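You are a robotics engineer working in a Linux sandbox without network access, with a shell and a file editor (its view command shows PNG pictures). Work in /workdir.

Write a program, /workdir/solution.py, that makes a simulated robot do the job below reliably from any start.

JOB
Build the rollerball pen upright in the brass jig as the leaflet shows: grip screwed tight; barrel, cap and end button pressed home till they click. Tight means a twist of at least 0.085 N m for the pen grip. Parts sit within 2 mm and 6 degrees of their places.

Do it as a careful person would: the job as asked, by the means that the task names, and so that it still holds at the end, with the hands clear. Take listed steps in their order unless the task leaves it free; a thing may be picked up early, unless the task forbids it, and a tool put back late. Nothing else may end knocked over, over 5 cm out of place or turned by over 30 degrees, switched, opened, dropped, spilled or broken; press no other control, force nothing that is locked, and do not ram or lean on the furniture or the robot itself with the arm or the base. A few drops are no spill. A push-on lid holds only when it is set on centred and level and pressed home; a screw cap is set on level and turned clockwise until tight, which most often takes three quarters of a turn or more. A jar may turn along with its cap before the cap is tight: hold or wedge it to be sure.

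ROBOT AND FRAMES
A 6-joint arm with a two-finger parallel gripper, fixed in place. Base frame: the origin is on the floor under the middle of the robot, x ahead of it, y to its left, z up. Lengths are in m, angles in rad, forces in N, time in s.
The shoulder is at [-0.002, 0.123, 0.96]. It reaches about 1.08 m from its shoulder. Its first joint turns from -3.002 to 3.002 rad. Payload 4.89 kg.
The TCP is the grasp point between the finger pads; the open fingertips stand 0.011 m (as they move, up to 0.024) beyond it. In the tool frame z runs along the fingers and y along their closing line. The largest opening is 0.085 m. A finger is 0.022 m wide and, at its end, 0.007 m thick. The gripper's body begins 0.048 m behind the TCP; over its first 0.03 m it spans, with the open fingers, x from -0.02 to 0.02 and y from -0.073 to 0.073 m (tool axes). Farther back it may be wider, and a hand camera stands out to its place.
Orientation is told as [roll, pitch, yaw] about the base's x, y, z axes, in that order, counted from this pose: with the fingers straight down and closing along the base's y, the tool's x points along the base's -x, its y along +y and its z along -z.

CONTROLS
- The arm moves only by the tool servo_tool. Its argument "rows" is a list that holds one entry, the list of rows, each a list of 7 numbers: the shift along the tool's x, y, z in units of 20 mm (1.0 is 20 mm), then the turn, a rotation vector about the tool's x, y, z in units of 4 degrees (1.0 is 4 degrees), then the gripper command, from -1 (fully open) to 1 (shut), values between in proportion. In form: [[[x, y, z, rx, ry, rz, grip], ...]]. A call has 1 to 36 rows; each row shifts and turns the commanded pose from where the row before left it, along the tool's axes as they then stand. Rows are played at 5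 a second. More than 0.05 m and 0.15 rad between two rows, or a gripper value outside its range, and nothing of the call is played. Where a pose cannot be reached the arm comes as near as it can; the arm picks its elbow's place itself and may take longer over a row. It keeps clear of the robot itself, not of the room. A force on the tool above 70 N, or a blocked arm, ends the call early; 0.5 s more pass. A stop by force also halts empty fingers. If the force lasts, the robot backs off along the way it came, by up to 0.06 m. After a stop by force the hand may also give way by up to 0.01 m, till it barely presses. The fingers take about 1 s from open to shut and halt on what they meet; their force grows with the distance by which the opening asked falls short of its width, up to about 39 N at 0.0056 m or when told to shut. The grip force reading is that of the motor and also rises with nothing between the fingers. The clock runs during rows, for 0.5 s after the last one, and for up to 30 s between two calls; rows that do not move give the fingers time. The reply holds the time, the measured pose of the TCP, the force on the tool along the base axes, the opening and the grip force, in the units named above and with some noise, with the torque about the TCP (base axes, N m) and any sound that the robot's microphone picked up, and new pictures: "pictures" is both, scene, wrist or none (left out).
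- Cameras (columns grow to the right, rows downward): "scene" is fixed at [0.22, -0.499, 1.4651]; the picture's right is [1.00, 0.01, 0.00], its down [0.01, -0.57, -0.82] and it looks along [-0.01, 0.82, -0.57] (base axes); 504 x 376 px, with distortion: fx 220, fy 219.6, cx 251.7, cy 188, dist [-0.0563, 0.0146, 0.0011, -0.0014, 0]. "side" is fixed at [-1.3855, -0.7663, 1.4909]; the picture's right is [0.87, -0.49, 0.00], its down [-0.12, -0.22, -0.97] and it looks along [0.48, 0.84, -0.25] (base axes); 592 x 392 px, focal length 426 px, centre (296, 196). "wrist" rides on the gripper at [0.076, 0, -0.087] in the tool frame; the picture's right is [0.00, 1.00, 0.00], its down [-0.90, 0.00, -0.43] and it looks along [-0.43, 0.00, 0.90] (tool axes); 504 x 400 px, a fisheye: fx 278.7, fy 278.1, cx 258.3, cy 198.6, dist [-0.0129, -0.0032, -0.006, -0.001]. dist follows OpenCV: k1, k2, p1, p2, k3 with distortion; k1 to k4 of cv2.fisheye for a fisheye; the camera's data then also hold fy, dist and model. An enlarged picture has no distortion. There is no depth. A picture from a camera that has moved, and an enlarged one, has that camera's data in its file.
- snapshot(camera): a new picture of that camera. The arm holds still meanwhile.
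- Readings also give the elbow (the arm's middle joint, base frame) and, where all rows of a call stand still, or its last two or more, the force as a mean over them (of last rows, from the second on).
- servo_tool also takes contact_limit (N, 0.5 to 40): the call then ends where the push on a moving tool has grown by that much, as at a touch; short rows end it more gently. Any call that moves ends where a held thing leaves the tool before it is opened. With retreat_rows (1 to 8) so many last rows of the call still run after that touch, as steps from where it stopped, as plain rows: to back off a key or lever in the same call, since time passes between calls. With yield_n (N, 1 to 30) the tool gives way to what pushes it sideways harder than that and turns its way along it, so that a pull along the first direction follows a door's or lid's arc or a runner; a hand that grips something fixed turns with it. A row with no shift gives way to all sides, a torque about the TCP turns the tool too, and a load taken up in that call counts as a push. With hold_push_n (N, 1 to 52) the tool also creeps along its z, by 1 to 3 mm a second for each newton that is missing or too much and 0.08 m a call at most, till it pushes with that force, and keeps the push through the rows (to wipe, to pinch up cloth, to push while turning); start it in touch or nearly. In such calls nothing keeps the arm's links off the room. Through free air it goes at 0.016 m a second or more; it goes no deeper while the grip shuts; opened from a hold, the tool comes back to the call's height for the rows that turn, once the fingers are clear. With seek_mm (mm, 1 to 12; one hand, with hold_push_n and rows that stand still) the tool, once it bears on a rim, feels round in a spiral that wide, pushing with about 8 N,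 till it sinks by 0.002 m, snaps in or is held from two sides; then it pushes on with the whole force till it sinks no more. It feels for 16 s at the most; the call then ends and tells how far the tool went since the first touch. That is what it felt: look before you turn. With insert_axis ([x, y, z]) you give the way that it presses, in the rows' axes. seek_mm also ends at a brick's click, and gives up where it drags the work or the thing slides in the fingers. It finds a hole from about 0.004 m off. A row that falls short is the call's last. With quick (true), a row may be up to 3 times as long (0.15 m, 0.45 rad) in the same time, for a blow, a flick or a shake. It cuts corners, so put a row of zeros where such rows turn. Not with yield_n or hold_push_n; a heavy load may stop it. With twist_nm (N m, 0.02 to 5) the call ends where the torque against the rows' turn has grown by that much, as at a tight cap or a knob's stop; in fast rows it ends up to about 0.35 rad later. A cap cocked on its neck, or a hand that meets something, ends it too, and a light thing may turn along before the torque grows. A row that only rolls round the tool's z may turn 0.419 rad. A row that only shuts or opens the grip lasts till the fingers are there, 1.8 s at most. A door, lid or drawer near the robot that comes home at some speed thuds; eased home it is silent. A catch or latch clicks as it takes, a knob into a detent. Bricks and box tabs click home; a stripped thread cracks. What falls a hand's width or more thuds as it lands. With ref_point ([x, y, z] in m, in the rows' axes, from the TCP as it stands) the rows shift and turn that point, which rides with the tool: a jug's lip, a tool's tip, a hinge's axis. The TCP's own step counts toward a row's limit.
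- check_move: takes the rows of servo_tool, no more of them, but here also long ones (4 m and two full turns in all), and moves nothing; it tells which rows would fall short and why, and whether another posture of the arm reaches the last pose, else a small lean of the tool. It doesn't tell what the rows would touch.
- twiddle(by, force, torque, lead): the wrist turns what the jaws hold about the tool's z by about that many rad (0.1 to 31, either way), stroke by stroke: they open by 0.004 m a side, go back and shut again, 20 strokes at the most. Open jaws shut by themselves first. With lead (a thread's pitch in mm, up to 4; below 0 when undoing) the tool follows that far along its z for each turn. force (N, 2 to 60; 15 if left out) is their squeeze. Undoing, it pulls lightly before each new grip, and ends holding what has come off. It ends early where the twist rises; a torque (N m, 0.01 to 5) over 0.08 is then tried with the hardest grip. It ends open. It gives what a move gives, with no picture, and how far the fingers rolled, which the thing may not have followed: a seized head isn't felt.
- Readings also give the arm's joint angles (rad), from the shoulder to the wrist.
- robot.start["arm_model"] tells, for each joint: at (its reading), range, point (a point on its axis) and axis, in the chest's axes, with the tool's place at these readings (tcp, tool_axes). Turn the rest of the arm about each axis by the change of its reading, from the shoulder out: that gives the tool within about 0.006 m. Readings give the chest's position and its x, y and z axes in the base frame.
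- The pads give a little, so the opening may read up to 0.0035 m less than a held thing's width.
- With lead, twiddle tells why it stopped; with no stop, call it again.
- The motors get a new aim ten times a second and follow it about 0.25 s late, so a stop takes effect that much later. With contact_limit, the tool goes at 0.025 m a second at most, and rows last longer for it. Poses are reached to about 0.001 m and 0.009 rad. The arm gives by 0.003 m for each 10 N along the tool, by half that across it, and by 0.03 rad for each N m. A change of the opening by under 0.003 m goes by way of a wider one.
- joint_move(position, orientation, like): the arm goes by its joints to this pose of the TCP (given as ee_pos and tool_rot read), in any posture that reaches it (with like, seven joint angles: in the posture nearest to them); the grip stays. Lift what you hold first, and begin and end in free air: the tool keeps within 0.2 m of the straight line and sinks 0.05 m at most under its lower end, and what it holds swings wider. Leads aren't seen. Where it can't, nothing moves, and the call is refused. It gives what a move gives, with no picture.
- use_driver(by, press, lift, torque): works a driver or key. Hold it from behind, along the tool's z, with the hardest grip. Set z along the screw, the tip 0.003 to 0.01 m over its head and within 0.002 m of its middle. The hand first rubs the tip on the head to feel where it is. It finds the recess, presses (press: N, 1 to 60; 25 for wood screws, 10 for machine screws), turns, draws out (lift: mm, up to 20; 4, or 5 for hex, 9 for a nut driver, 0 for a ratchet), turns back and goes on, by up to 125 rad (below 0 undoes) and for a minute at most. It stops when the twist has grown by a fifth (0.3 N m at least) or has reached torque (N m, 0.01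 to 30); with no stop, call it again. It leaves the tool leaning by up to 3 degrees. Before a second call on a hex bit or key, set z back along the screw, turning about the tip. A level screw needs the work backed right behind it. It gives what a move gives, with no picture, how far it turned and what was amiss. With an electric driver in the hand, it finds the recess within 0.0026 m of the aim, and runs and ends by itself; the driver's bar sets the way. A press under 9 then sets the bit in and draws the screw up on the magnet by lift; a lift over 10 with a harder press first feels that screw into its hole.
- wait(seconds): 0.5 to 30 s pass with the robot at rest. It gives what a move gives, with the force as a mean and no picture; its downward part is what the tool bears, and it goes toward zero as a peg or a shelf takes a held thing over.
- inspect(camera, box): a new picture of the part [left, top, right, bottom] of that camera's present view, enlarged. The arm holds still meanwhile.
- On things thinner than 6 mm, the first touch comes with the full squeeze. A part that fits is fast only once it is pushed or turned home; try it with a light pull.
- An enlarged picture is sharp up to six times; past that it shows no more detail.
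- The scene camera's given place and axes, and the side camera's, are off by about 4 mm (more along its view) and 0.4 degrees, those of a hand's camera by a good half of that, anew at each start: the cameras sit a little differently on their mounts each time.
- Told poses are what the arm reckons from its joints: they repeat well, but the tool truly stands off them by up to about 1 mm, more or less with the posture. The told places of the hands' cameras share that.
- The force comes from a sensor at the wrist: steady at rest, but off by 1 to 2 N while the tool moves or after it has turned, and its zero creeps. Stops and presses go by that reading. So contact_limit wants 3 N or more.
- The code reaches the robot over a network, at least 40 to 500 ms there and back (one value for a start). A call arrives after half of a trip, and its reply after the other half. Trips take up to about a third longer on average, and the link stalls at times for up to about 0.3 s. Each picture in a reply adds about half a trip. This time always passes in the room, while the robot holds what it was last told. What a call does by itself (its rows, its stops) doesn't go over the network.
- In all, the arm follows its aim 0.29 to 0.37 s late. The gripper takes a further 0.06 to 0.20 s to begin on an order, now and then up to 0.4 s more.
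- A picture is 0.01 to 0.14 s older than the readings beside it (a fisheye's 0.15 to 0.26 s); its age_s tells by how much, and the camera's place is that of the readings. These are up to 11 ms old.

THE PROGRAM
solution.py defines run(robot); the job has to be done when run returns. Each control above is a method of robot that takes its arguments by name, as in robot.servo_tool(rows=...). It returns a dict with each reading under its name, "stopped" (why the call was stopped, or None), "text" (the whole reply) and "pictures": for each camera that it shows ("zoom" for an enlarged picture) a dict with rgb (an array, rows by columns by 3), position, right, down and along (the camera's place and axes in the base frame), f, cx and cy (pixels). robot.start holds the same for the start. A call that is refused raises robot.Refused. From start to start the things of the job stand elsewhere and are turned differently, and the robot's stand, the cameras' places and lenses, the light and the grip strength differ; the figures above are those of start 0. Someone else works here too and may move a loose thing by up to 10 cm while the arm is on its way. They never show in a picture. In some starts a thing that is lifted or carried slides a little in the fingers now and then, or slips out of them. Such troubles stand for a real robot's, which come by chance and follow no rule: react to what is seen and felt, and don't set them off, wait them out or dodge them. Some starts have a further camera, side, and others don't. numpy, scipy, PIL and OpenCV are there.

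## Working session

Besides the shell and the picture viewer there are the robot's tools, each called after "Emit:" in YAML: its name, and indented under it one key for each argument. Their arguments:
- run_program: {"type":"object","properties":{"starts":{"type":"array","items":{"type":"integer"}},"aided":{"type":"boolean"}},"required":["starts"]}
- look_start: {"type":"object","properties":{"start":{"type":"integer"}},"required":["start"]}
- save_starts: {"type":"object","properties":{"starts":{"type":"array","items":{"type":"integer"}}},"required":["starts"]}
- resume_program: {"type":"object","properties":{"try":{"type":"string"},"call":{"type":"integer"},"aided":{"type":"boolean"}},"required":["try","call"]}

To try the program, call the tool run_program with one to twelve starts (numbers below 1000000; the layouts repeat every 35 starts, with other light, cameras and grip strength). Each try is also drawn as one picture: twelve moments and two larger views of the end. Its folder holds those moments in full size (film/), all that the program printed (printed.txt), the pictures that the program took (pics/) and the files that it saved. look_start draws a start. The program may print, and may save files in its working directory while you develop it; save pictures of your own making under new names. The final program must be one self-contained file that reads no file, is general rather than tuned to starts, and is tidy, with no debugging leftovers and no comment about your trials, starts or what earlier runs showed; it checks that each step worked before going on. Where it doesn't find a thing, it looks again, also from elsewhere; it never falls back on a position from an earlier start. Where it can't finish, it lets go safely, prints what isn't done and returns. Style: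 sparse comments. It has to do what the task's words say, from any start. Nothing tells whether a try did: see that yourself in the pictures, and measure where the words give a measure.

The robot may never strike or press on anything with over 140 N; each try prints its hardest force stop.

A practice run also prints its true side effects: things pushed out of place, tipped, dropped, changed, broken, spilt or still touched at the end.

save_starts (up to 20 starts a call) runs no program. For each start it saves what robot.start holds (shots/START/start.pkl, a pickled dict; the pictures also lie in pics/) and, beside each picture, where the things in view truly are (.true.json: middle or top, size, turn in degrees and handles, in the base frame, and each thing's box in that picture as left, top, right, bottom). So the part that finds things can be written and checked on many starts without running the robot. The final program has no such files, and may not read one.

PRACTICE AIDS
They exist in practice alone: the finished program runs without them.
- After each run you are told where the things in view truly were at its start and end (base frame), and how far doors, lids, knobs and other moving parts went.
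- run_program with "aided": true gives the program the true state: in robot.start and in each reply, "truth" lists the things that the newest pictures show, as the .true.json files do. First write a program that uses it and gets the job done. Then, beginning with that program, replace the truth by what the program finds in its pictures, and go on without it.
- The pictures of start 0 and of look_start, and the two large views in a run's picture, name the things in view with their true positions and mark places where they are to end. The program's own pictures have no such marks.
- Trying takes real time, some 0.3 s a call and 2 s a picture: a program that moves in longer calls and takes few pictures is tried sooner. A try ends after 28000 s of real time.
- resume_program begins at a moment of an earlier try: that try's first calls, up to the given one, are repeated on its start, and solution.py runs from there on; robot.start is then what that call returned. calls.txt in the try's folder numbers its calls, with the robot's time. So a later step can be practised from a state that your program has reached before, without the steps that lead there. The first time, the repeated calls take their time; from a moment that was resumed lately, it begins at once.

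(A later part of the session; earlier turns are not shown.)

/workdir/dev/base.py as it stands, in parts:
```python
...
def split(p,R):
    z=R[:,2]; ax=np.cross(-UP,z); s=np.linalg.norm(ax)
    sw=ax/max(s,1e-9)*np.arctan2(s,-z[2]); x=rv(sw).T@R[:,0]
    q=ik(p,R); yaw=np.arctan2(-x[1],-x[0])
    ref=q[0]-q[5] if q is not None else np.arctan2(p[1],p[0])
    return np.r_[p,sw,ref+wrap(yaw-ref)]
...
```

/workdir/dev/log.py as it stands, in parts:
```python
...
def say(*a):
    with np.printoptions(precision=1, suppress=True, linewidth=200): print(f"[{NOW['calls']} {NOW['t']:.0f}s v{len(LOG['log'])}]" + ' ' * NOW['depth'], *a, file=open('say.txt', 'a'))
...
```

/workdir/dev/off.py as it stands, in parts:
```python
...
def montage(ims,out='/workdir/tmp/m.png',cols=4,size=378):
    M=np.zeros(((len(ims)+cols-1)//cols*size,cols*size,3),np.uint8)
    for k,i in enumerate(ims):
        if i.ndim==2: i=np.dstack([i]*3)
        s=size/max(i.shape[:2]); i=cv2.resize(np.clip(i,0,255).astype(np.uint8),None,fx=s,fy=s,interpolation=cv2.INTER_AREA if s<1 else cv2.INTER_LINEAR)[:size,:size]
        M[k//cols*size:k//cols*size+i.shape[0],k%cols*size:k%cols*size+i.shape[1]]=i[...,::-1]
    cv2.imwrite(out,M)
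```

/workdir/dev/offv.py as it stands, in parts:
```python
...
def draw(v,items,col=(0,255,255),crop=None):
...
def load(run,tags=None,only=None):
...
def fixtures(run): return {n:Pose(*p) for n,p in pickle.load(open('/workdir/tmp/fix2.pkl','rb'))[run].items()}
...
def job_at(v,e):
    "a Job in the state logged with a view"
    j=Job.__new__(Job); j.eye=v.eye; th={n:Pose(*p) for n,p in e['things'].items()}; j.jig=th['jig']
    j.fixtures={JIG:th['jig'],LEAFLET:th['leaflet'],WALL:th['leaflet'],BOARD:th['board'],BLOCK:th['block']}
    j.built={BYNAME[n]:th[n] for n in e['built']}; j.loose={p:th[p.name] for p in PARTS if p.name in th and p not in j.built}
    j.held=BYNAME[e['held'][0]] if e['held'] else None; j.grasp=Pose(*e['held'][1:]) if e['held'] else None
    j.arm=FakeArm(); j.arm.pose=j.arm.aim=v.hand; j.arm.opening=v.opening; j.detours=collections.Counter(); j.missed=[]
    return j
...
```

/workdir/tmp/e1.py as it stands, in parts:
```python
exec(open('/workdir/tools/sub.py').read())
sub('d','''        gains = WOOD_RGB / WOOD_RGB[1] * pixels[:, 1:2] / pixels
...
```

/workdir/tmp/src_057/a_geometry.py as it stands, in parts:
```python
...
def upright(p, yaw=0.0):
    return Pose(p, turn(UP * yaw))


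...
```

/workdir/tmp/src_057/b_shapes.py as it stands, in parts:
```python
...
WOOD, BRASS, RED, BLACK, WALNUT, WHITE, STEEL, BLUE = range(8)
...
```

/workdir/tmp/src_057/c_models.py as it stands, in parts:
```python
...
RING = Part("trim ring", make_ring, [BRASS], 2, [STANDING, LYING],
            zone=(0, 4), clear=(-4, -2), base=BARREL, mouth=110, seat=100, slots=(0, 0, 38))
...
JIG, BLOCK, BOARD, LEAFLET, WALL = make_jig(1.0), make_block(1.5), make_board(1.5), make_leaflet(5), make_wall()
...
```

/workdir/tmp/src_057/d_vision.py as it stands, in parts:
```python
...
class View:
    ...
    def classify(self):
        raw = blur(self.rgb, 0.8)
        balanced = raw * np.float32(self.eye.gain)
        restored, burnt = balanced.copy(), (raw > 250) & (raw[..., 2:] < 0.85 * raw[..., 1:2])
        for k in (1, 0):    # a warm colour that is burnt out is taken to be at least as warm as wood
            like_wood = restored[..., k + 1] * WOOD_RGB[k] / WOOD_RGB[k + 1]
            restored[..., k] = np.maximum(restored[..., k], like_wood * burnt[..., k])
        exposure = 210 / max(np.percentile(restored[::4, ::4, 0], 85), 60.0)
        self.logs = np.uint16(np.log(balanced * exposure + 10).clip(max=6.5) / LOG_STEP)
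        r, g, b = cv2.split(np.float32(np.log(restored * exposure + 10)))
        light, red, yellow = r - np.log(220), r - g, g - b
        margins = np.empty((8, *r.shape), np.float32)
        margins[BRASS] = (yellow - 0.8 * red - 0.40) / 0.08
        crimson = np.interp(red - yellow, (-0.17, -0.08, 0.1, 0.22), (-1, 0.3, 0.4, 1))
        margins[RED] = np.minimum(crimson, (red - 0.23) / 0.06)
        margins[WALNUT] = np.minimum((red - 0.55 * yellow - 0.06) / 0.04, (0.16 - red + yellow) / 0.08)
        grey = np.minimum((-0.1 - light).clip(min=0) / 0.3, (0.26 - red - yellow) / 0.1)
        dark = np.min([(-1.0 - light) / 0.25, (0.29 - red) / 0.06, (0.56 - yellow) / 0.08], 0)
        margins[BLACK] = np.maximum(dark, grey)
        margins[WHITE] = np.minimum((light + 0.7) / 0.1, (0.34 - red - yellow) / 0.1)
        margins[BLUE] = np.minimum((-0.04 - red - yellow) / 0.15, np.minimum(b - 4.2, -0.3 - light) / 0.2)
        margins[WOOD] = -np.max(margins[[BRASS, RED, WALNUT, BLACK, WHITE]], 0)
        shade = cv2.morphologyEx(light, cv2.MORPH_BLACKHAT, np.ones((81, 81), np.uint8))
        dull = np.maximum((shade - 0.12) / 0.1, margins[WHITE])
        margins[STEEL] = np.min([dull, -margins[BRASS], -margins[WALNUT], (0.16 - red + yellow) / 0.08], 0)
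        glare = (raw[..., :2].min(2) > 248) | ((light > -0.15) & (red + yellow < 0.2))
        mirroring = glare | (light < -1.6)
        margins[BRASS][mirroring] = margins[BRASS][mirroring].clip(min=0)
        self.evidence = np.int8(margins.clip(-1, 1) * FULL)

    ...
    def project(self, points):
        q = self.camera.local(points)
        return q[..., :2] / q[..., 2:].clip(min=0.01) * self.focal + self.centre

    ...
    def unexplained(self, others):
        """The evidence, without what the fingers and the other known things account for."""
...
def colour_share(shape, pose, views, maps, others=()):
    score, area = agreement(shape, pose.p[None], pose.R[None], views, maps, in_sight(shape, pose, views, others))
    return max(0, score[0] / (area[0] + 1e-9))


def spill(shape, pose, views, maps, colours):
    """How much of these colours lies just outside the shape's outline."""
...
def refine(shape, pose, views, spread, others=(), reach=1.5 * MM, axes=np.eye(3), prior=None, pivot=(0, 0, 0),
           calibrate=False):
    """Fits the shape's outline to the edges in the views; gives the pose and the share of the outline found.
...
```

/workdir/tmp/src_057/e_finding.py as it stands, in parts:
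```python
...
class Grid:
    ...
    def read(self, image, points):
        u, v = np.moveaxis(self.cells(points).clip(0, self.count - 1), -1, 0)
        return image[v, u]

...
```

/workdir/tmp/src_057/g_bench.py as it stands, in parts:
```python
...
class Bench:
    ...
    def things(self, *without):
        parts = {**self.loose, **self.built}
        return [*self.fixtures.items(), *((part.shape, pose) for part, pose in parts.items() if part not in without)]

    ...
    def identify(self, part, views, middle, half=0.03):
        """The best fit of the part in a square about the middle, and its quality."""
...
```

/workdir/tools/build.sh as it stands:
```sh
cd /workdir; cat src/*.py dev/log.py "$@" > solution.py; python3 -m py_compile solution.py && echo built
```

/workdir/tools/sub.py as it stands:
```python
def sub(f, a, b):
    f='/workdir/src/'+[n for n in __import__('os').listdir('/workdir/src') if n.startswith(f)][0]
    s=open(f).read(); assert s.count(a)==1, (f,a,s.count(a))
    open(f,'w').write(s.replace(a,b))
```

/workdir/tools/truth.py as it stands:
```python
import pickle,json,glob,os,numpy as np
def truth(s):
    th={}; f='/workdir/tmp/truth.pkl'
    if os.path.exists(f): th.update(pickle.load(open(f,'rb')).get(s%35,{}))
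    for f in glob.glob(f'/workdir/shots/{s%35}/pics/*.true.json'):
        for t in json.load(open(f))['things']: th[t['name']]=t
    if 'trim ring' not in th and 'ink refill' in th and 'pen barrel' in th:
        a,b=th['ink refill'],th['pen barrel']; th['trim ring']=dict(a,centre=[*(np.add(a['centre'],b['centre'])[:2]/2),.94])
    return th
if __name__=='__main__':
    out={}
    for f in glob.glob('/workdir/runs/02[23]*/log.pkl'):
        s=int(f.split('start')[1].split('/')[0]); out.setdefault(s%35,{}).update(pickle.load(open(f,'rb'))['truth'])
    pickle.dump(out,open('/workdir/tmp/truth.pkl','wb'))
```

Emit:
run_program:
  starts: [271,302,314,315,1057,1038,1016,292]

```text
start 271: the program ran to its end; ended at 1167 s after 498 calls; force stops 0; side effects: none; picture: runs/057_start271/film.png
truly, at the start (base frame, m): ink refill middle [0.659, 0.425, 0.967], turned -170.0 degrees; pen barrel middle [0.777, 0.445, 0.955], turned -170.0 degrees; pen grip middle [0.678, 0.217, 0.915], turned -107.0 degrees; pen cap middle [0.485, 0.028, 0.909], turned 22.0 degrees; end button middle [0.392, 0.207, 0.907], turned 52.0 degrees
truly, at the end (base frame, m): trim ring middle [0.625, 0.286, 1.002], turned -175.0 degrees; pocket clip middle [0.625, 0.286, 1.035], turned -135.0 degrees; pen barrel middle [0.626, 0.286, 0.961], turned 161.0 degrees; pen cap middle [0.626, 0.286, 1.033], turned 31.0 degrees; end button middle [0.625, 0.286, 1.061], turned 54.0 degrees; peg board middle [0.497, 0.16, 0.934], turned -137.0 degrees; pen parts block middle [0.718, 0.435, 0.922], turned -170.0 degrees; leaflet middle [0.848, 0.165, 1.033], turned -135.0 degrees; top drawer middle [0.619, 0.3, 0.779], slid to 0.0 (shut 0.0, open 0.475)
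truly, parts that move: top drawer slides from 0 (shut) to 475 (open) mm: 0 at the start, 0 to 0 on the way, 0 at the end; second drawer slides from 0 (shut) to 475 (open) mm: 0 at the start, 0 to 0 on the way, 0 at the end

start 302: the program ran to its end; ended at 946 s after 346 calls; force stops 0; side effects: none; picture: runs/057_start302/film.png
truly, at the start (base frame, m): ink refill middle [0.677, 0.507, 0.967], turned -139.0 degrees; trim ring middle [0.722, 0.547, 0.94], turned -139.0 degrees; pocket clip middle [0.72, 0.214, 0.907], turned -21.0 degrees; pen barrel middle [0.767, 0.586, 0.955], turned -139.0 degrees; pen grip middle [0.673, 0.353, 0.915], turned 141.0 degrees; pen cap middle [0.872, 0.375, 0.928], turned 148.0 degrees; end button middle [0.737, 0.419, 0.907], turned 36.0 degrees; peg board middle [0.634, 0.251, 0.934], turned -135.0 degrees; leaflet middle [0.888, 0.17, 1.033], turned -129.0 degrees
truly, at the end (base frame, m): ink refill middle [0.767, 0.357, 0.977], turned -157.0 degrees; trim ring middle [0.767, 0.357, 1.002], turned -130.0 degrees; pocket clip middle [0.767, 0.356, 1.035], turned -138.0 degrees; pen barrel middle [0.767, 0.357, 0.961], turned -139.0 degrees; pen cap middle [0.767, 0.357, 1.033], turned 119.0 degrees; end button middle [0.767, 0.357, 1.061], turned 62.0 degrees; peg board middle [0.634, 0.251, 0.934], turned -135.0 degrees; leaflet middle [0.888, 0.17, 1.033], turned -129.0 degrees; pen parts block middle [0.722, 0.547, 0.922], turned -139.0 degrees; top drawer middle [0.76, 0.371, 0.779], slid to 0.0 (shut 0.0, open 0.475)
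truly, parts that move: top drawer slides from 0 (shut) to 475 (open) mm: 0 at the start, 0 to 0 on the way, 0 at the end; second drawer slides from 0 (shut) to 475 (open) mm: 0 at the start, 0 to 0 on the way, 0 at the end; third drawer slides from 0 (shut) to 475 (open) mm: 0 at the start, 0 to 0 on the way, 0 at the end

start 314: the program ran to its end; ended at 816 s after 316 calls; force stops 0; side effects: none; picture: runs/057_start314/film.png
truly, at the start (base frame, m): ink refill middle [0.694, 0.292, 0.967], turned -115.0 degrees; trim ring middle [0.719, 0.347, 0.94], turned -115.0 degrees; pocket clip middle [0.482, 0.002, 0.925], turned 41.0 degrees; pen barrel middle [0.744, 0.401, 0.955], turned -115.0 degrees; pen grip middle [0.611, 0.173, 0.915], turned -19.0 degrees; pen cap middle [0.795, 0.191, 0.928], turned 7.0 degrees; end button middle [0.757, 0.127, 0.907], turned -124.0 degrees; peg board middle [0.557, 0.028, 0.934], turned -130.0 degrees; leaflet middle [0.808, -0.046, 1.033], turned -127.0 degrees; pen parts block middle [0.719, 0.347, 0.922], turned -115.0 degrees; top drawer middle [0.69, 0.159, 0.779], slid to 0.0 (shut 0.0, open 0.475)
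truly, at the end (base frame, m): ink refill middle [0.696, 0.145, 0.977], turned -142.0 degrees; trim ring middle [0.697, 0.145, 1.002], turned -132.0 degrees; pocket clip middle [0.695, 0.145, 1.035], turned -134.0 degrees; pen barrel middle [0.696, 0.145, 0.961], turned -139.0 degrees; pen grip middle [0.696, 0.145, 1.019], turned -58.0 degrees; pen cap middle [0.696, 0.145, 1.033], turned 11.0 degrees; end button middle [0.696, 0.145, 1.061], turned -65.0 degrees; peg board middle [0.557, 0.028, 0.934], turned -130.0 degrees; leaflet middle [0.808, -0.046, 1.033], turned -127.0 degrees; pen parts block middle [0.719, 0.347, 0.922], turned -115.0 degrees; top drawer middle [0.69, 0.159, 0.779], slid to 0.0 (shut 0.0, open 0.475)
truly, parts that move: top drawer slides from 0 (shut) to 475 (open) mm: 0 at the start, 0 to 0 on the way, 0 at the end; second drawer slides from 0 (shut) to 475 (open) mm: 0 at the start, 0 to 0 on the way, 0 at the end; third drawer slides from 0 (shut) to 475 (open) mm: 0 at the start, 0 to 0 on the way, 0 at the end

start 315: the program ran to its end; ended at 1022 s after 449 calls; force stops 0; side effects: none; picture: runs/057_start315/film.png
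truly, at the start (base frame, m): ink refill middle [0.136, 0.838, 0.967], turned -68.0 degrees; trim ring middle [0.114, 0.893, 0.94], turned -68.0 degrees; pocket clip middle [0.272, 0.606, 0.926], turned 84.0 degrees; pen barrel middle [0.092, 0.949, 0.955], turned -68.0 degrees; pen grip middle [0.256, 0.827, 0.927], turned -74.0 degrees; pen cap middle [0.126, 0.695, 0.928], turned 4.0 degrees; end button middle [0.335, 0.588, 0.907], turned 104.0 degrees; peg board middle [0.244, 0.608, 0.934], turned -89.0 degrees
truly, at the end (base frame, m): ink refill middle [0.24, 0.795, 0.977], turned -77.0 degrees; trim ring middle [0.24, 0.795, 1.002], turned -77.0 degrees; pocket clip middle [0.239, 0.794, 1.035], turned -91.0 degrees; pen barrel middle [0.24, 0.795, 0.961], turned -94.0 degrees; pen cap middle [0.239, 0.795, 1.033], turned 2.0 degrees; end button middle [0.239, 0.795, 1.061], turned 130.0 degrees; peg board middle [0.244, 0.608, 0.934], turned -89.0 degrees; pen parts block middle [0.114, 0.894, 0.922], turned -68.0 degrees; leaflet middle [0.444, 0.836, 1.033], turned -88.0 degrees; top drawer middle [0.225, 0.8, 0.779], slid to 0.0 (shut 0.0, open 0.475)
truly, parts that move: top drawer slides from 0 (shut) to 475 (open) mm: 0 at the start, 0 to 0 on the way, 0 at the end; second drawer slides from 0 (shut) to 475 (open) mm: 0 at the start, 0 to 0 on the way, 0 at the end

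start 1057: the program ran to its end; ended at 814 s after 336 calls; force stops 0; side effects: none; picture: runs/057_start1057/film.png
truly, at the start (base frame, m): ink refill middle [0.586, -0.048, 0.967], turned -113.0 degrees; pocket clip middle [0.643, -0.379, 0.925], turned 24.0 degrees; pen barrel middle [0.633, 0.063, 0.955], turned -113.0 degrees; pen cap middle [0.638, -0.179, 0.928], turned -56.0 degrees; end button middle [0.711, -0.144, 0.919], turned -155.0 degrees; pen parts block middle [0.61, 0.008, 0.922], turned -113.0 degrees; stamp case lid middle [0.645, 0.345, 0.922], turned 0.0 degrees; house stamp middle [0.575, 0.475, 0.913], turned -94.0 degrees
truly, at the end (base frame, m): trim ring middle [0.74, -0.155, 1.002], turned -126.0 degrees; pocket clip middle [0.74, -0.156, 1.035], turned -89.0 degrees; pen barrel middle [0.74, -0.155, 0.961], turned -95.0 degrees; pen cap middle [0.74, -0.155, 1.033], turned -50.0 degrees; end button middle [0.74, -0.155, 1.061], turned -179.0 degrees; peg board middle [0.69, -0.334, 0.934], turned -88.0 degrees; leaflet middle [0.952, -0.1, 1.033], turned -91.0 degrees; pen parts block middle [0.61, 0.007, 0.922], turned -113.0 degrees; top drawer middle [0.725, -0.15, 0.779], slid to 0.0 (shut 0.0, open 0.475)
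truly, parts that move: top drawer slides from 0 (shut) to 475 (open) mm: 0 at the start, 0 to 0 on the way, 0 at the end; second drawer slides from 0 (shut) to 475 (open) mm: 0 at the start, 0 to 0 on the way, 0 at the end; third drawer slides from 0 (shut) to 475 (open) mm: 0 at the start, 0 to 0 on the way, 0 at the end

start 1038: the program ran to its end; ended at 764 s after 322 calls; force stops 0; side effects: none; picture: runs/057_start1038/film.png
truly, at the start (base frame, m): ink refill middle [0.723, 0.372, 0.967], turned -147.0 degrees; trim ring middle [0.774, 0.405, 0.94], turned -147.0 degrees; pocket clip middle [0.486, 0.31, 0.925], turned -115.0 degrees; pen barrel middle [0.824, 0.437, 0.955], turned -147.0 degrees; pen grip middle [0.456, 0.252, 0.933], turned -59.0 degrees; pen cap middle [0.639, 0.238, 0.928], turned -116.0 degrees; end button middle [0.503, 0.246, 0.925], turned 158.0 degrees; peg board middle [0.511, 0.327, 0.934], turned -107.0 degrees
truly, at the end (base frame, m): trim ring middle [0.625, 0.286, 1.002], turned -156.0 degrees; pocket clip middle [0.625, 0.285, 1.035], turned -136.0 degrees; pen barrel middle [0.626, 0.287, 0.961], turned -140.0 degrees; pen cap middle [0.626, 0.286, 1.033], turned -65.0 degrees; end button middle [0.626, 0.286, 1.061], turned 161.0 degrees; peg board middle [0.511, 0.327, 0.934], turned -107.0 degrees; leaflet middle [0.845, 0.209, 1.033], turned -142.0 degrees; pen parts block middle [0.774, 0.405, 0.922], turned -147.0 degrees; top drawer middle [0.619, 0.301, 0.779], slid to 0.0 (shut 0.0, open 0.475)
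truly, parts that move: top drawer slides from 0 (shut) to 475 (open) mm: 0 at the start, 0 to 0 on the way, 0 at the end; second drawer slides from 0 (shut) to 475 (open) mm: 0 at the start, 0 to 0 on the way, 0 at the end

start 1016: the program ran to its end; ended at 859 s after 316 calls; force stops 0; side effects: none; picture: runs/057_start1016/film.png
truly, at the start (base frame, m): ink refill middle [0.748, 0.448, 0.967], turned -171.0 degrees; pocket clip middle [0.486, 0.101, 0.911], turned -133.0 degrees; pen barrel middle [0.867, 0.466, 0.955], turned -171.0 degrees; pen grip middle [0.7, 0.188, 0.915], turned 5.0 degrees; pen cap middle [0.454, 0.187, 0.928], turned 141.0 degrees; end button middle [0.742, 0.202, 0.907], turned -143.0 degrees; peg board middle [0.571, 0.142, 0.934], turned -132.0 degrees
truly, at the end (base frame, m): ink refill middle [0.731, 0.251, 0.977], turned 173.0 degrees; trim ring middle [0.731, 0.251, 1.002], turned 170.0 degrees; pocket clip middle [0.73, 0.25, 1.035], turned -136.0 degrees; pen barrel middle [0.732, 0.251, 0.961], turned 162.0 degrees; pen cap middle [0.731, 0.251, 1.033], turned 154.0 degrees; end button middle [0.731, 0.251, 1.061], turned -100.0 degrees; peg board middle [0.571, 0.142, 0.934], turned -132.0 degrees; leaflet middle [0.871, 0.074, 1.033], turned -129.0 degrees; pen parts block middle [0.808, 0.457, 0.922], turned -171.0 degrees; top drawer middle [0.725, 0.265, 0.779], slid to 0.0 (shut 0.0, open 0.475)
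truly, parts that move: top drawer slides from 0 (shut) to 475 (open) mm: 0 at the start, 0 to 0 on the way, 0 at the end; second drawer slides from 0 (shut) to 475 (open) mm: 0 at the start, 0 to 0 on the way, 0 at the end; third drawer slides from 0 (shut) to 475 (open) mm: 0 at the start, 0 to 0 on the way, 0 at the end

start 292: the program ran to its end; ended at 869 s after 356 calls; force stops 0; side effects: none; picture: runs/057_start292/film.png
truly, at the start (base frame, m): ink refill middle [0.658, 0.422, 0.967], turned -157.0 degrees; trim ring middle [0.713, 0.446, 0.94], turned -157.0 degrees; pocket clip middle [0.553, 0.184, 0.925], turned -60.0 degrees; pen barrel middle [0.768, 0.47, 0.955], turned -157.0 degrees; pen grip middle [0.588, 0.453, 0.915], turned 166.0 degrees; pen cap middle [0.516, 0.227, 0.946], turned 12.0 degrees; end button middle [0.456, 0.122, 0.907], turned -145.0 degrees; peg board middle [0.546, 0.194, 0.934], turned -123.0 degrees; leaflet middle [0.823, 0.165, 1.033], turned -137.0 degrees
truly, at the end (base frame, m): ink refill middle [0.661, 0.322, 0.977], turned -180.0 degrees; trim ring middle [0.661, 0.323, 1.002], turned -171.0 degrees; pocket clip middle [0.66, 0.321, 1.035], turned -136.0 degrees; pen barrel middle [0.661, 0.322, 0.961], turned -79.0 degrees; pen cap middle [0.661, 0.323, 1.033], turned 20.0 degrees; end button middle [0.661, 0.323, 1.061], turned 165.0 degrees; peg board middle [0.546, 0.194, 0.934], turned -123.0 degrees; pen parts block middle [0.713, 0.445, 0.922], turned -156.0 degrees; leaflet middle [0.823, 0.165, 1.033], turned -137.0 degrees; top drawer middle [0.654, 0.336, 0.779], slid to 0.0 (shut 0.0, open 0.475)
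truly, parts that move: top drawer slides from 0 (shut) to 475 (open) mm: 0 at the start, 0 to 0 on the way, 0 at the end; second drawer slides from 0 (shut) to 475 (open) mm: 0 at the start, 0 to 0 on the way, 0 at the end
```

```bash
cd /workdir; python3 tools/rep.py 057 2>&1 | cut -c1-170 | head -70; cat > tmp/j9.py <<'E'
import glob,re,sys,pickle,os,numpy as np
for f in sorted(glob.glob('/workdir/runs/0[3-5]*/say.txt')):
    if f.split('/')[-2][:3] not in ('035','038','050'): continue
    out={}
    with open(f.replace('say.txt','views.pkl'),'rb') as h:
        while h.peek(1):
            e=pickle.load(h)
            T={t['name']:t for t in e['truth'] or []}
            if e['tag']=='see_on_pen' and 'pen barrel' in T:
                k=[k for k in T['pen barrel'] if 'turn' in k or 'yaw' in k][0]
                R=e['things']['jig'][1]; y=np.degrees(np.arctan2(R[1,0],R[0,0]))
                out.setdefault(e['part'],[]).append(round((T['pen barrel'][k]-y+30)%60-30,1))
    if len(out)>3: print(f.split('/')[-2][:3],f.split('start')[1][:3],round(y,1),{k[:3]:[float(x) for x in v[1::2]][-2:] for k,v in out.items()})
E
python3 tmp/j9.py
```

```text
## 057_start271 (L26) ok [498 1167s v160] end cpu 94 blocks {'ring': 1, 'grip': 1} turns 1
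    368 888s v136 cap: fit fit_grasp q 0.32 moved [-0.2 -0. 4. ] turn [-13.4 4. 0. ]
    400 964s v140 clip: put_down
    418 1007s v143 clip: put_down
## 057_start292 (L12) ok [356 869s v89] end cpu 73 blocks {'grip': 1, 'clip': 1, 'button': 1} turns 1
    250 640s v69 clip: put_down
    317 784s v80 button: put_down
## 057_start302 (L22) ok [346 946s v89] end cpu 70 blocks {'grip': 1, 'clip': 1} turns 1
    244 694s v69 clip: put_down
    261 741s v72 clip: put_down
## 057_start314 (L34) ok [316 816s v84] end cpu 67 blocks {'ring': 1, 'grip': 1} turns 1
    290 757s v78 button: fit approach q 0.19 moved [ 0.2 -0.2 -0. ] turn [0. 0. 0.]
## 057_start315 (L0) ok [449 1022s v107] end cpu 97 blocks {'ring': 3, 'grip': 1, 'clip': 4} turns 3
    273 671s v70 clip: put_down
    283 692s v73 clip: fit approach q 0.0 moved [-0. -0.1 -0. ] turn [ 0. -0. -0.]
    318 778s v84 clip: put_down
    336 811s v88 clip: fit fit_grasp q 0.82 moved [-0.9 1.2 -2.6] turn [-0.7 -0.3 -0.5]
## 057_start1016 (L1) ok [316 859s v84] end cpu 67 blocks {'grip': 1, 'clip': 1} turns 1
    126 316s v47 refill: fit fit_grasp q 0.51 moved [ 0. -0.3 -21.2] turn [-0.1 0.9 -0. ]
## 057_start1038 (L23) ok [322 764s v86] end cpu 66 blocks {'grip': 1, 'clip': 1} turns 1
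    237 596s v69 clip: put_down
## 057_start1057 (L7) ok [336 814s v93] end cpu 77 blocks {'grip': 1, 'clip': 1} turns 0
    268 666s v79 clip: put_down
035 144 -134.9 {'bar': [-0.1], 'ref': [-0.1], 'tri': [-0.1], 'gri': [-0.1, -5.1], 'cap': [-5.1], 'cli': [-5.1, -5.1], 'end': [-4.1]}
035 146 -135.1 {'bar': [0.1], 'ref': [0.1], 'tri': [0.1], 'gri': [0.1, -1.9], 'cap': [-1.9], 'cli': [0.1, 0.1], 'end': [0.1]}
035 150 -135.0 {'bar': [1.0], 'ref': [1.0], 'tri': [1.0], 'gri': [1.0, -5.0], 'cap': [-5.0], 'cli': [-4.0, -4.0], 'end': [-4.0]}
035 151 -135.0 {'bar': [-0.0], 'ref': [-0.0], 'tri': [-0.0], 'gri': [-0.0, -5.0], 'cap': [-5.0], 'cli': [-4.0, -4.0], 'end': [-4.0]}
035 153 -135.0 {'bar': [1.0], 'ref': [1.0], 'tri': [1.0], 'gri': [1.0, -5.0], 'cap': [-5.0], 'cli': [-5.0, -5.0], 'end': [-5.0]}
035 156 -135.1 {'bar': [1.1], 'ref': [1.1], 'tri': [1.1], 'gri': [1.1, -2.9], 'cap': [-2.9], 'cli': [-2.9, -2.9], 'end': [-2.9]}
035 157 -134.8 {'bar': [-0.2], 'ref': [-0.2], 'tri': [-0.2], 'gri': [-0.2, -4.2], 'cap': [-4.2], 'cli': [-3.2, -3.2]}
038 190 -135.0 {'bar': [-0.0], 'ref': [-0.0], 'tri': [-0.0], 'gri': [-0.0, -5.0], 'cap': [-4.0], 'cli': [-3.0], 'end': [-3.0, -3.0]}
038 192 -134.8 {'bar': [-0.2], 'ref': [-0.2], 'tri': [-0.2], 'gri': [-0.2, -2.2], 'cap': [-2.2], 'cli': [-2.2, -2.2], 'end': [-2.2]}
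038 209 -134.7 {'bar': [0.7], 'ref': [0.7], 'tri': [0.7], 'gri': [0.7, -5.3], 'cap': [-5.3, -5.3], 'cli': [-4.3, -4.3], 'end': [-4.3]}
038 211 -135.5 {'bar': [0.5], 'ref': [0.5], 'tri': [0.5], 'gri': [0.5, -4.5], 'cap': [-4.5], 'cli': [-4.5], 'end': [-4.5, -3.5]}
038 217 -90.1 {'bar': [0.1], 'ref': [0.1, 0.1], 'tri': [0.1], 'gri': [0.1, -4.9], 'cap': [-4.9], 'cli': [-4.9], 'end': [-4.9]}
050 260 -135.0 {'bar': [-0.0], 'ref': [-0.0], 'tri': [-0.0], 'gri': [-0.0, -5.0], 'cap': [-5.0], 'cli': [-5.0, -5.0], 'end': [-4.0, -4.0]}
050 262 -134.7 {'bar': [-0.3], 'ref': [-0.3], 'tri': [-0.3], 'gri': [-0.3, -5.3], 'cap': [-5.3, -4.3], 'cli': [-4.3, -4.3], 'end': [-4.3, -4.3]}
050 267 -134.9 {'bar': [-0.1], 'ref': [-0.1], 'tri': [-0.1], 'gri': [-1.1, -1.1]}
050 272 -134.8 {'bar': [-0.2], 'ref': [-0.2], 'tri': [-0.2], 'gri': [-0.2, -3.2], 'cap': [-3.2], 'cli': [-3.2, -3.2], 'end': [-3.2, -3.2]}
050 277 -134.9 {'bar': [-0.1], 'ref': [-0.1], 'tri': [-0.1], 'gri': [-0.1, -5.1], 'cap': [-4.1], 'cli': [-4.1, -4.1], 'end': [-4.1, -4.1]}
```

View /workdir/runs/057_start271/film.png

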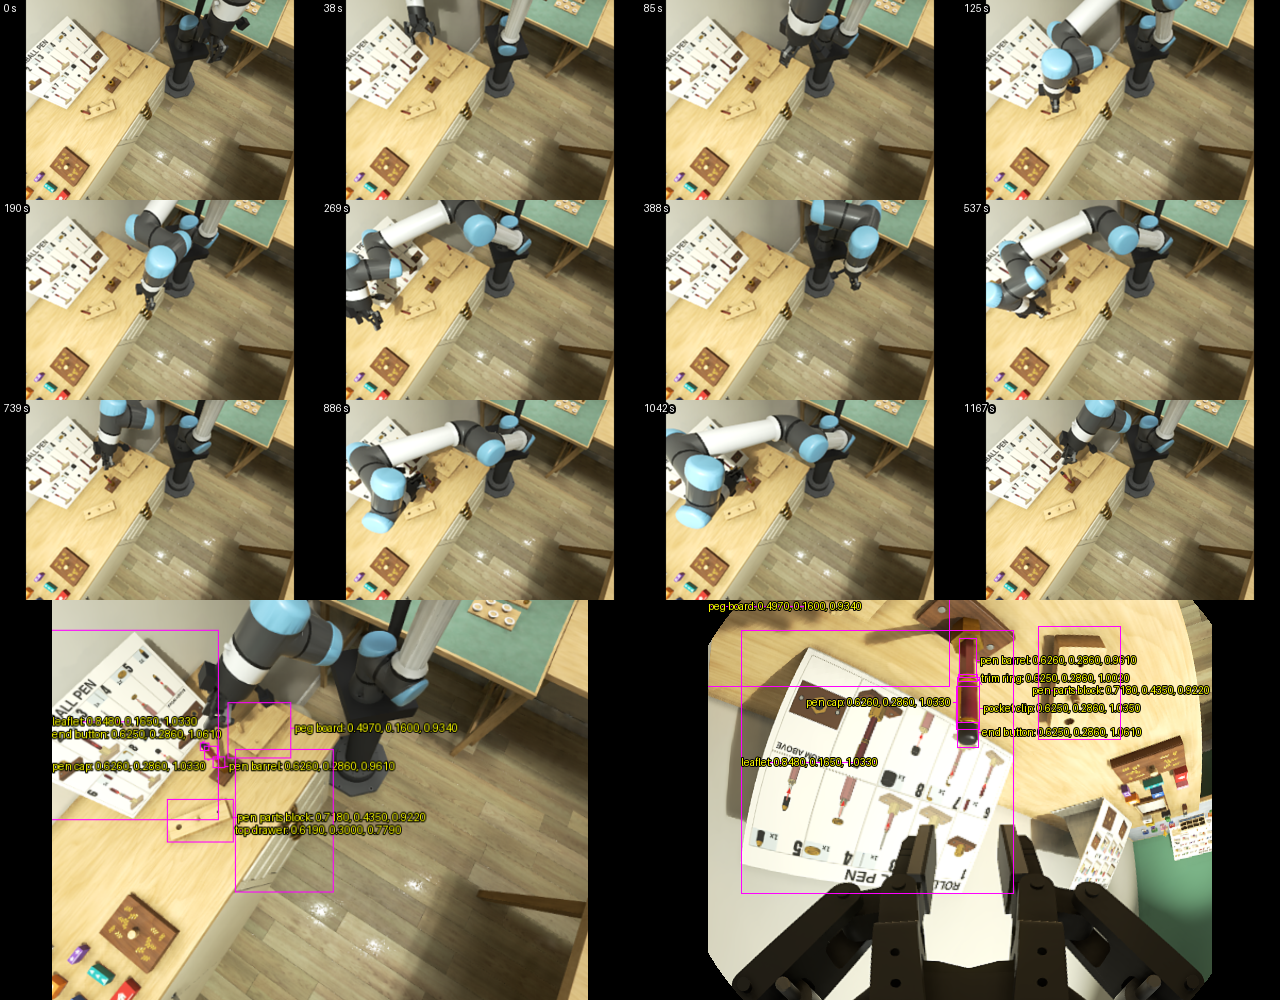

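```bash
cd /workdir; sed -n '1,/== barrel/p' runs/057_start271/say.txt | cut -c1-130; sed -n '/== cap/,/== clip/p' runs/057_start271/say.txt | cut -c1-130; sed -n '/== clip/,$p' runs/057_start315/say.txt | grep -v "fit_grasp" | cut -c1-130
```

```text
[11 16s v6]  find_jig
[23 47s v12]  calibrate
[47 111s v24]  examine barrel [776.4 445.  906.5] -> ['barrel']
[51 122s v26]  examine refill [658.1 424.8 906.5] -> ['refill']
[55 130s v28]  examine trim ring [717.3 434.9 938.5] -> []
[59 144s v30]  examine grip [391.7 206.6 907.3] -> ['end button']
[63 154s v32]  examine grip [676.7 218.6 907.3] -> ['grip']
[67 164s v34]  examine trim ring [534.2 169.1 920.5] -> ['clip']
[71 176s v36]  examine cap [484.7  28.1 909.3] -> ['cap']
[75 190s v38]  examine trim ring [444.2 472.1 902.5] -> []
[79 199s v40]  examine trim ring [942.2 673.1 902.5] -> []
[83 204s v42]  examine trim ring [948.2 655.1 902.5] -> []
[87 210s v44]  examine trim ring [963.2 695.6 902.5] -> []
[91 215s v46]  examine trim ring [972.2 677.6 902.5] -> []
[115 265s v58]   examine trim ring [717.3 434.9 938.5] -> []
[119 272s v60]   examine trim ring [948.7 655.6 902.5] -> []
[123 278s v62]   examine trim ring [854.2 750.1 902.5] -> []
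[127 285s v64]   examine trim ring [930.7 679.6 902.5] -> []
[131 290s v66]   examine trim ring [894.7 748.6 902.5] -> []
[155 352s v78]   examine trim ring [717.3 434.9 938.5] -> []
[159 363s v80]   examine trim ring [432.7 537.1 902.5] -> []
[163 372s v82]   examine trim ring [972.7 672.1 902.5] -> []
[168 388s v84]   examine trim ring [ 86.2 445.6 902.5] -> []
[168 388s v84]   examine trim ring [1001.2  802.6  902.5] -> []
[212 493s v106]   examine trim ring [717.3 434.9 938.5] -> ['trim ring']
[212 493s v106]  search_everywhere
[218 505s v106]     descend met 3 [0.1, 0.0, -0.2]
[218 505s v106]  press_on 3 -1.2
[226 521s v109] survey jig [625.7 286.4 899.3] -134.7 cal [ 0.9 -0.9 -1.9 -2.9 -2.2 -2.1] 
      barrel  
      refill  
      end button  
      grip  
      clip  
      cap  
      trim ring 
[226 521s v109] == barrel
[358 866s v134] == cap
[358 866s v134]  plan direct 0.49 lean 36 -> -55 open 25.6
[361 872s v135]   fit approach q 0.51 moved [-0.4  0.8  0. ] turn [-0.3 -0.1 -0.2] 
[364 878s v135]  picked w 16.6 miss [0.2 0.2 0.4]
[368 888s v136]   fit fit_grasp q 0.23 moved [ 0.1  0.9 -0.2] turn [-0.9  0.2  0. ] 
[368 888s v136]   fit fit_grasp q 0.32 moved [-0.2 -0.   4. ] turn [-13.4   4.    0. ] 
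[368 888s v136]   fit fit_grasp q 0.39 moved [-0.   0.2  1.2] turn [-1.2  0.5 -0. ] 
[369 888s v137]   pen off [0. 0.]
[374 898s v137]    descend 34.5 3.5 free foot [ -0.4  -1.  129.8] F [0.0, 0.0, 0.0]
[378 906s v137]     descend 9.0 6.0 free foot [  0.    0.3 121.1] F [-0.8, -2.4, 1.0]
[378 906s v137]  feel_in True
[379 910s v137]       * servo_tool heard: snap stopped in row 17:  [0.0, -3.4, 1.7]
[379 910s v137]     descend 24.6 20 met foot [ -0.2  -0.2 103.4] F [0.0, -3.4, 1.7]
[386 924s v139]    fit see_on_pen q 0.47 moved [0.  0.2 0.8] turn [-0.2 -0.1  0. ] 
[386 924s v139]  on pen 0.8 yaw 0.0
[386 924s v139] == clip
[259 636s v69] == clip
[259 636s v69]  plan DETOUR 0.05 lean 0 -> -54 open 12.1
[262 646s v70]   fit approach q 0.85 moved [-0.5  0.7  0. ] turn [-0.1  0.2 -0.3] 
[267 655s v70]  picked w 3.8 miss [-0.2 -0.1 -0.2]
[270 667s v70]     descend 34.5 3.5 free foot [   0.4 -199.3   28.5] F [-0.6, -0.3, 2.4]
[273 671s v70]  put_down
[275 674s v70]  empty_hand
[280 686s v72]   examine clip [240.9 596.8 927.4] -> ['clip']
[280 686s v72]   search_everywhere
[280 686s v72]  find_again clip 
[280 686s v72]  plan direct 0.3 lean 45 -> -45 open 25.4
[283 692s v73]   fit approach q 0.0 moved [-0.  -0.1 -0. ] turn [ 0. -0. -0.] 
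[288 703s v75]   examine clip [240.4 597.6 928.1] -> []
[292 712s v77]   follow_slab board same
[296 723s v79]   follow_slab block same
[304 743s v83]   examine clip [219.9 649.1 925.6] -> ['clip']
[304 743s v83]   search_everywhere
[304 743s v83]  find_again clip 
[304 743s v83]  plan DETOUR 0.05 lean 0 -> 0 open 12.0
[307 754s v84]   fit approach q 0.85 moved [-0.8  0.1  0. ] turn [-0.1  0.1 -0.1] 
[312 762s v84]  picked w 3.8 miss [ 0.5 -0.   0.1]
[315 774s v84]     descend 34.7 3.5 met foot [  -0.7 -199.1   29.2] F [1.2, -1.0, 0.5]
[318 778s v84]  put_down
[320 781s v84]  empty_hand
[325 790s v86]   examine clip [239.7 597.  928.2] -> ['clip']
[325 790s v86]   search_everywhere
[325 790s v86]  find_again clip 
[325 790s v86]  plan direct 0.36 lean 45 -> -43 open 25.4
[328 795s v87]   fit approach q 0.81 moved [-0.5 -0.4 -0. ] turn [-0.1 -0.1  0.1] 
[333 804s v87]  picked w 17.5 miss [-0.5 -0.   0.4]
[337 811s v89]   pen off [-0.7 -0.5]
[342 824s v89]    descend 55.4 3.5 free foot [ -3.    1.2 164.7] F [-0.8, -0.4, 0.8]
[345 829s v89]     descend 8.1 3.5 met foot [ -0.5  -0.5 161.8] F [0.1, 0.8, 0.2]
[350 836s v89]     descend 7.9 3.5 met foot [ -0.9  -0.1 161.7] F [0.7, -1.0, -0.2]
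[355 844s v89]     descend 8.0 3.5 met foot [ -1.1  -1.2 162.4] F [0.4, -0.3, 0.4]
[360 852s v89]     descend 8.5 3.5 free foot [  0.2   0.4 156.7] F [0.2, 0.1, 0.2]
[360 852s v89]  feel_in True
[361 856s v89]     descend 8.4 4.5 met foot [ -0.8   0.4 150.4] F [-0.3, 0.0, 1.1]
[368 868s v91]    fit see_on_pen q 0.66 moved [-1.3  0.1  1.4] turn [-0.2  0.1  1.4] 
[368 868s v91]  on pen 1.4 yaw -118.8
[371 876s v92]    pen off [-0.4  0.2]
[377 891s v92]  turn_clip
[381 897s v94]    fit see_on_pen q 0.81 moved [-0.5  0.7  1.1] turn [-0.3 -0.1  2. ] 
[381 897s v94]  on pen 1.1 yaw -2.2
[381 897s v94] == end button
[381 897s v94]  plan direct 0.39 lean 9 -> 9 open 23.9
[384 905s v95]   fit approach q 0.4 moved [-0.3  0.3  0. ] turn [0. 0. 0.] 
[389 914s v95]  picked w 16.1 miss [0.1 0.9 0.1]
[394 922s v97]   pen off [-0.2  0.5]
[399 932s v97]    descend 20.9 3.5 free foot [ -0.6   0.4 165.2] F [-0.2, 0.6, 1.1]
[403 940s v97]     descend 9.2 4.8 free foot [ -0.7   0.6 155.8] F [1.5, -1.2, 1.6]
[403 940s v97]  feel_in True
[404 942s v97]       * servo_tool heard: snap None [-1.0, 0.4, 11.4]
[404 942s v97]     descend 8.1 16 free foot [ -0.3   0.4 154.3] F [-1.0, 0.4, 11.4]
[412 954s v99]    fit see_on_pen q 0.59 moved [-0.   0.4  0.9] turn [0.1 0.  0. ] 
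[412 954s v99]  on pen 0.9 yaw 0.0
[416 962s v101]   fit see_on_pen q 0.82 moved [-0.4  0.4  1.1] turn [-0.2 -0.1 -1.6] 
[416 962s v101] on pen 1.1 yaw -3.8
[419 969s v102]   pen off [-0.2 -0. ]
[428 983s v102] turn_clip
[432 990s v104]   fit see_on_pen q 0.75 moved [-0.7  0.   1.1] turn [-0.3  0.   5.2] 
[432 990s v104] on pen 1.1 yaw 5.2
[435 996s v105]   pen off [-0.8  0.1]
[442 1009s v105] turn_clip
[446 1015s v107]   fit see_on_pen q 0.74 moved [-1.3 -0.   1.4] turn [-0.2 -0.  -0.2] 
[446 1015s v107] on pen 1.4 yaw -0.2
[448 1020s v107] empty_hand
[449 1022s v107] end cpu 97
```

```bash
cd /workdir; export OMP_NUM_THREADS=1 OPENBLAS_NUM_THREADS=1; cat > tmp/k1.py <<'E'
exec(open('/workdir/dev/off.py').read()); exec(open('/workdir/dev/offv.py').read())
run='057_start271'; ims=[]
for idx in ([26,27],[104,105]):
    V,D=load(run,only=idx); e=D['log'][idx[1]]; V[0].eye.error=e['error']; print(e['gain'])
    j=job_at(V[1],e); spot=j.fixtures[BLOCK](RING.slots)[0]
    pose,q=j.identify(RING,V,spot); print(q,pose and pose.p)
    others=j.things(RING); maps=[v.unexplained(others) for v in V]
    pose=pose or upright(spot)
    print('support',refine(RING.shape,pose,V,[1e-4]*6,others)[1],'share',colour_share(RING.rough,pose,V,maps,others),'spill',spill(RING.shape,pose,V,maps,RING.colours))
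    for v,m in zip(V,maps):
        c=v.project(spot).astype(int); sl=np.s_[max(0,c[1]-110):c[1]+110,max(0,c[0]-110):c[0]+110]
        ims+=[v.rgb[sl],draw(v,[(RING.shape,pose)])[sl],(m[BRASS]*1.27+127)[sl]]
montage(ims,cols=6,size=250)
E
python3 tmp/k1.py
```

```text
[1.23 1.   0.9 ]
0.15221777788168933 [0.72 0.44 0.94]
support 0.5595249332239937 share 0.2698491705474822 spill 0.0
[1.23 1.   0.9 ]
0.749622783218507 [0.72 0.44 0.94]
support 0.763959272370678 share 0.9843511078572622 spill 0.0
```

View /workdir/tmp/m.png

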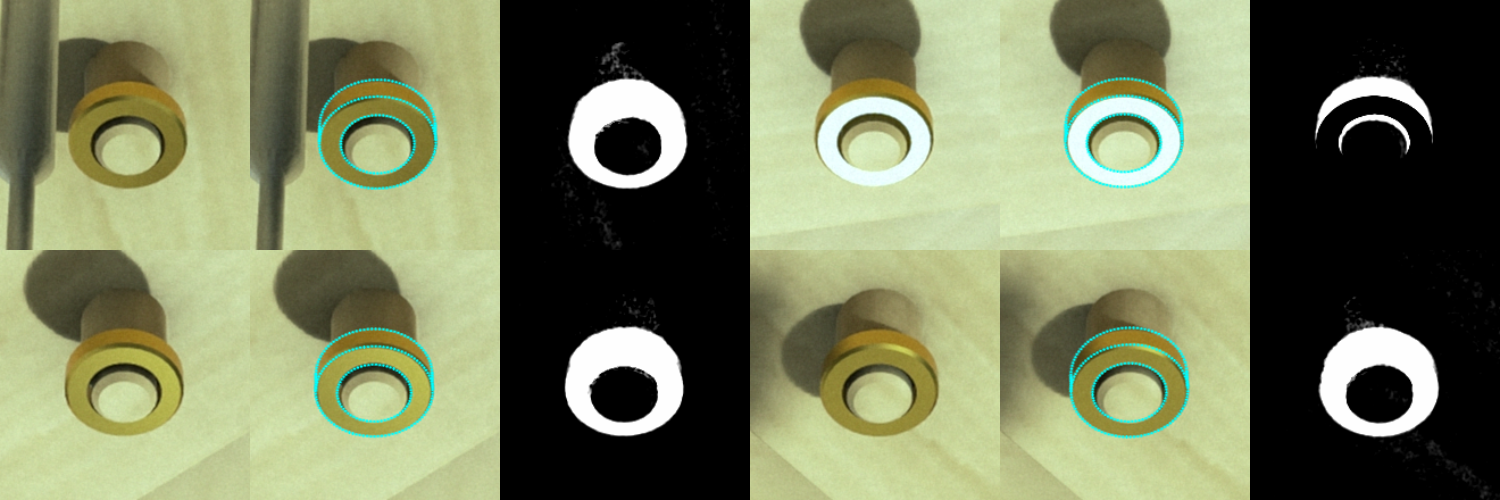

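```bash
cd /workdir; export OMP_NUM_THREADS=1 OPENBLAS_NUM_THREADS=1; python3 - <<'E'
exec(open('/workdir/dev/off.py').read()); exec(open('/workdir/dev/offv.py').read())
V,D=load('057_start271',only=[27]); v=V[0]; im=v.rgb.reshape(-1,3); w=im[im[:,2]>225]; print(len(w),np.percentile(w,[10,50,90],0), np.percentile(v.rgb[...,0]*1.23,85))
E
```

```text
3209 [[232. 252. 249.]
 [235. 255. 254.]
 [239. 255. 255.]] 260.76
```

```bash
cd /workdir; python3 - <<'E'
exec(open('/workdir/tools/sub.py').read())
sub('d','(raw[..., :2].min(2) > 248) |','((raw > 248).sum(2) > 1) |')
E
export OMP_NUM_THREADS=1; python3 tmp/k1.py; bash tools/build.sh
```

```text
[1.23 1.   0.9 ]
0.39179653782162266 [0.72 0.44 0.94]
support 0.6244941093099289 share 0.6317652748961425 spill 0.0
[1.23 1.   0.9 ]
0.749622783218507 [0.72 0.44 0.94]
support 0.763959272370678 share 0.9843511078572622 spill 0.0
built
```

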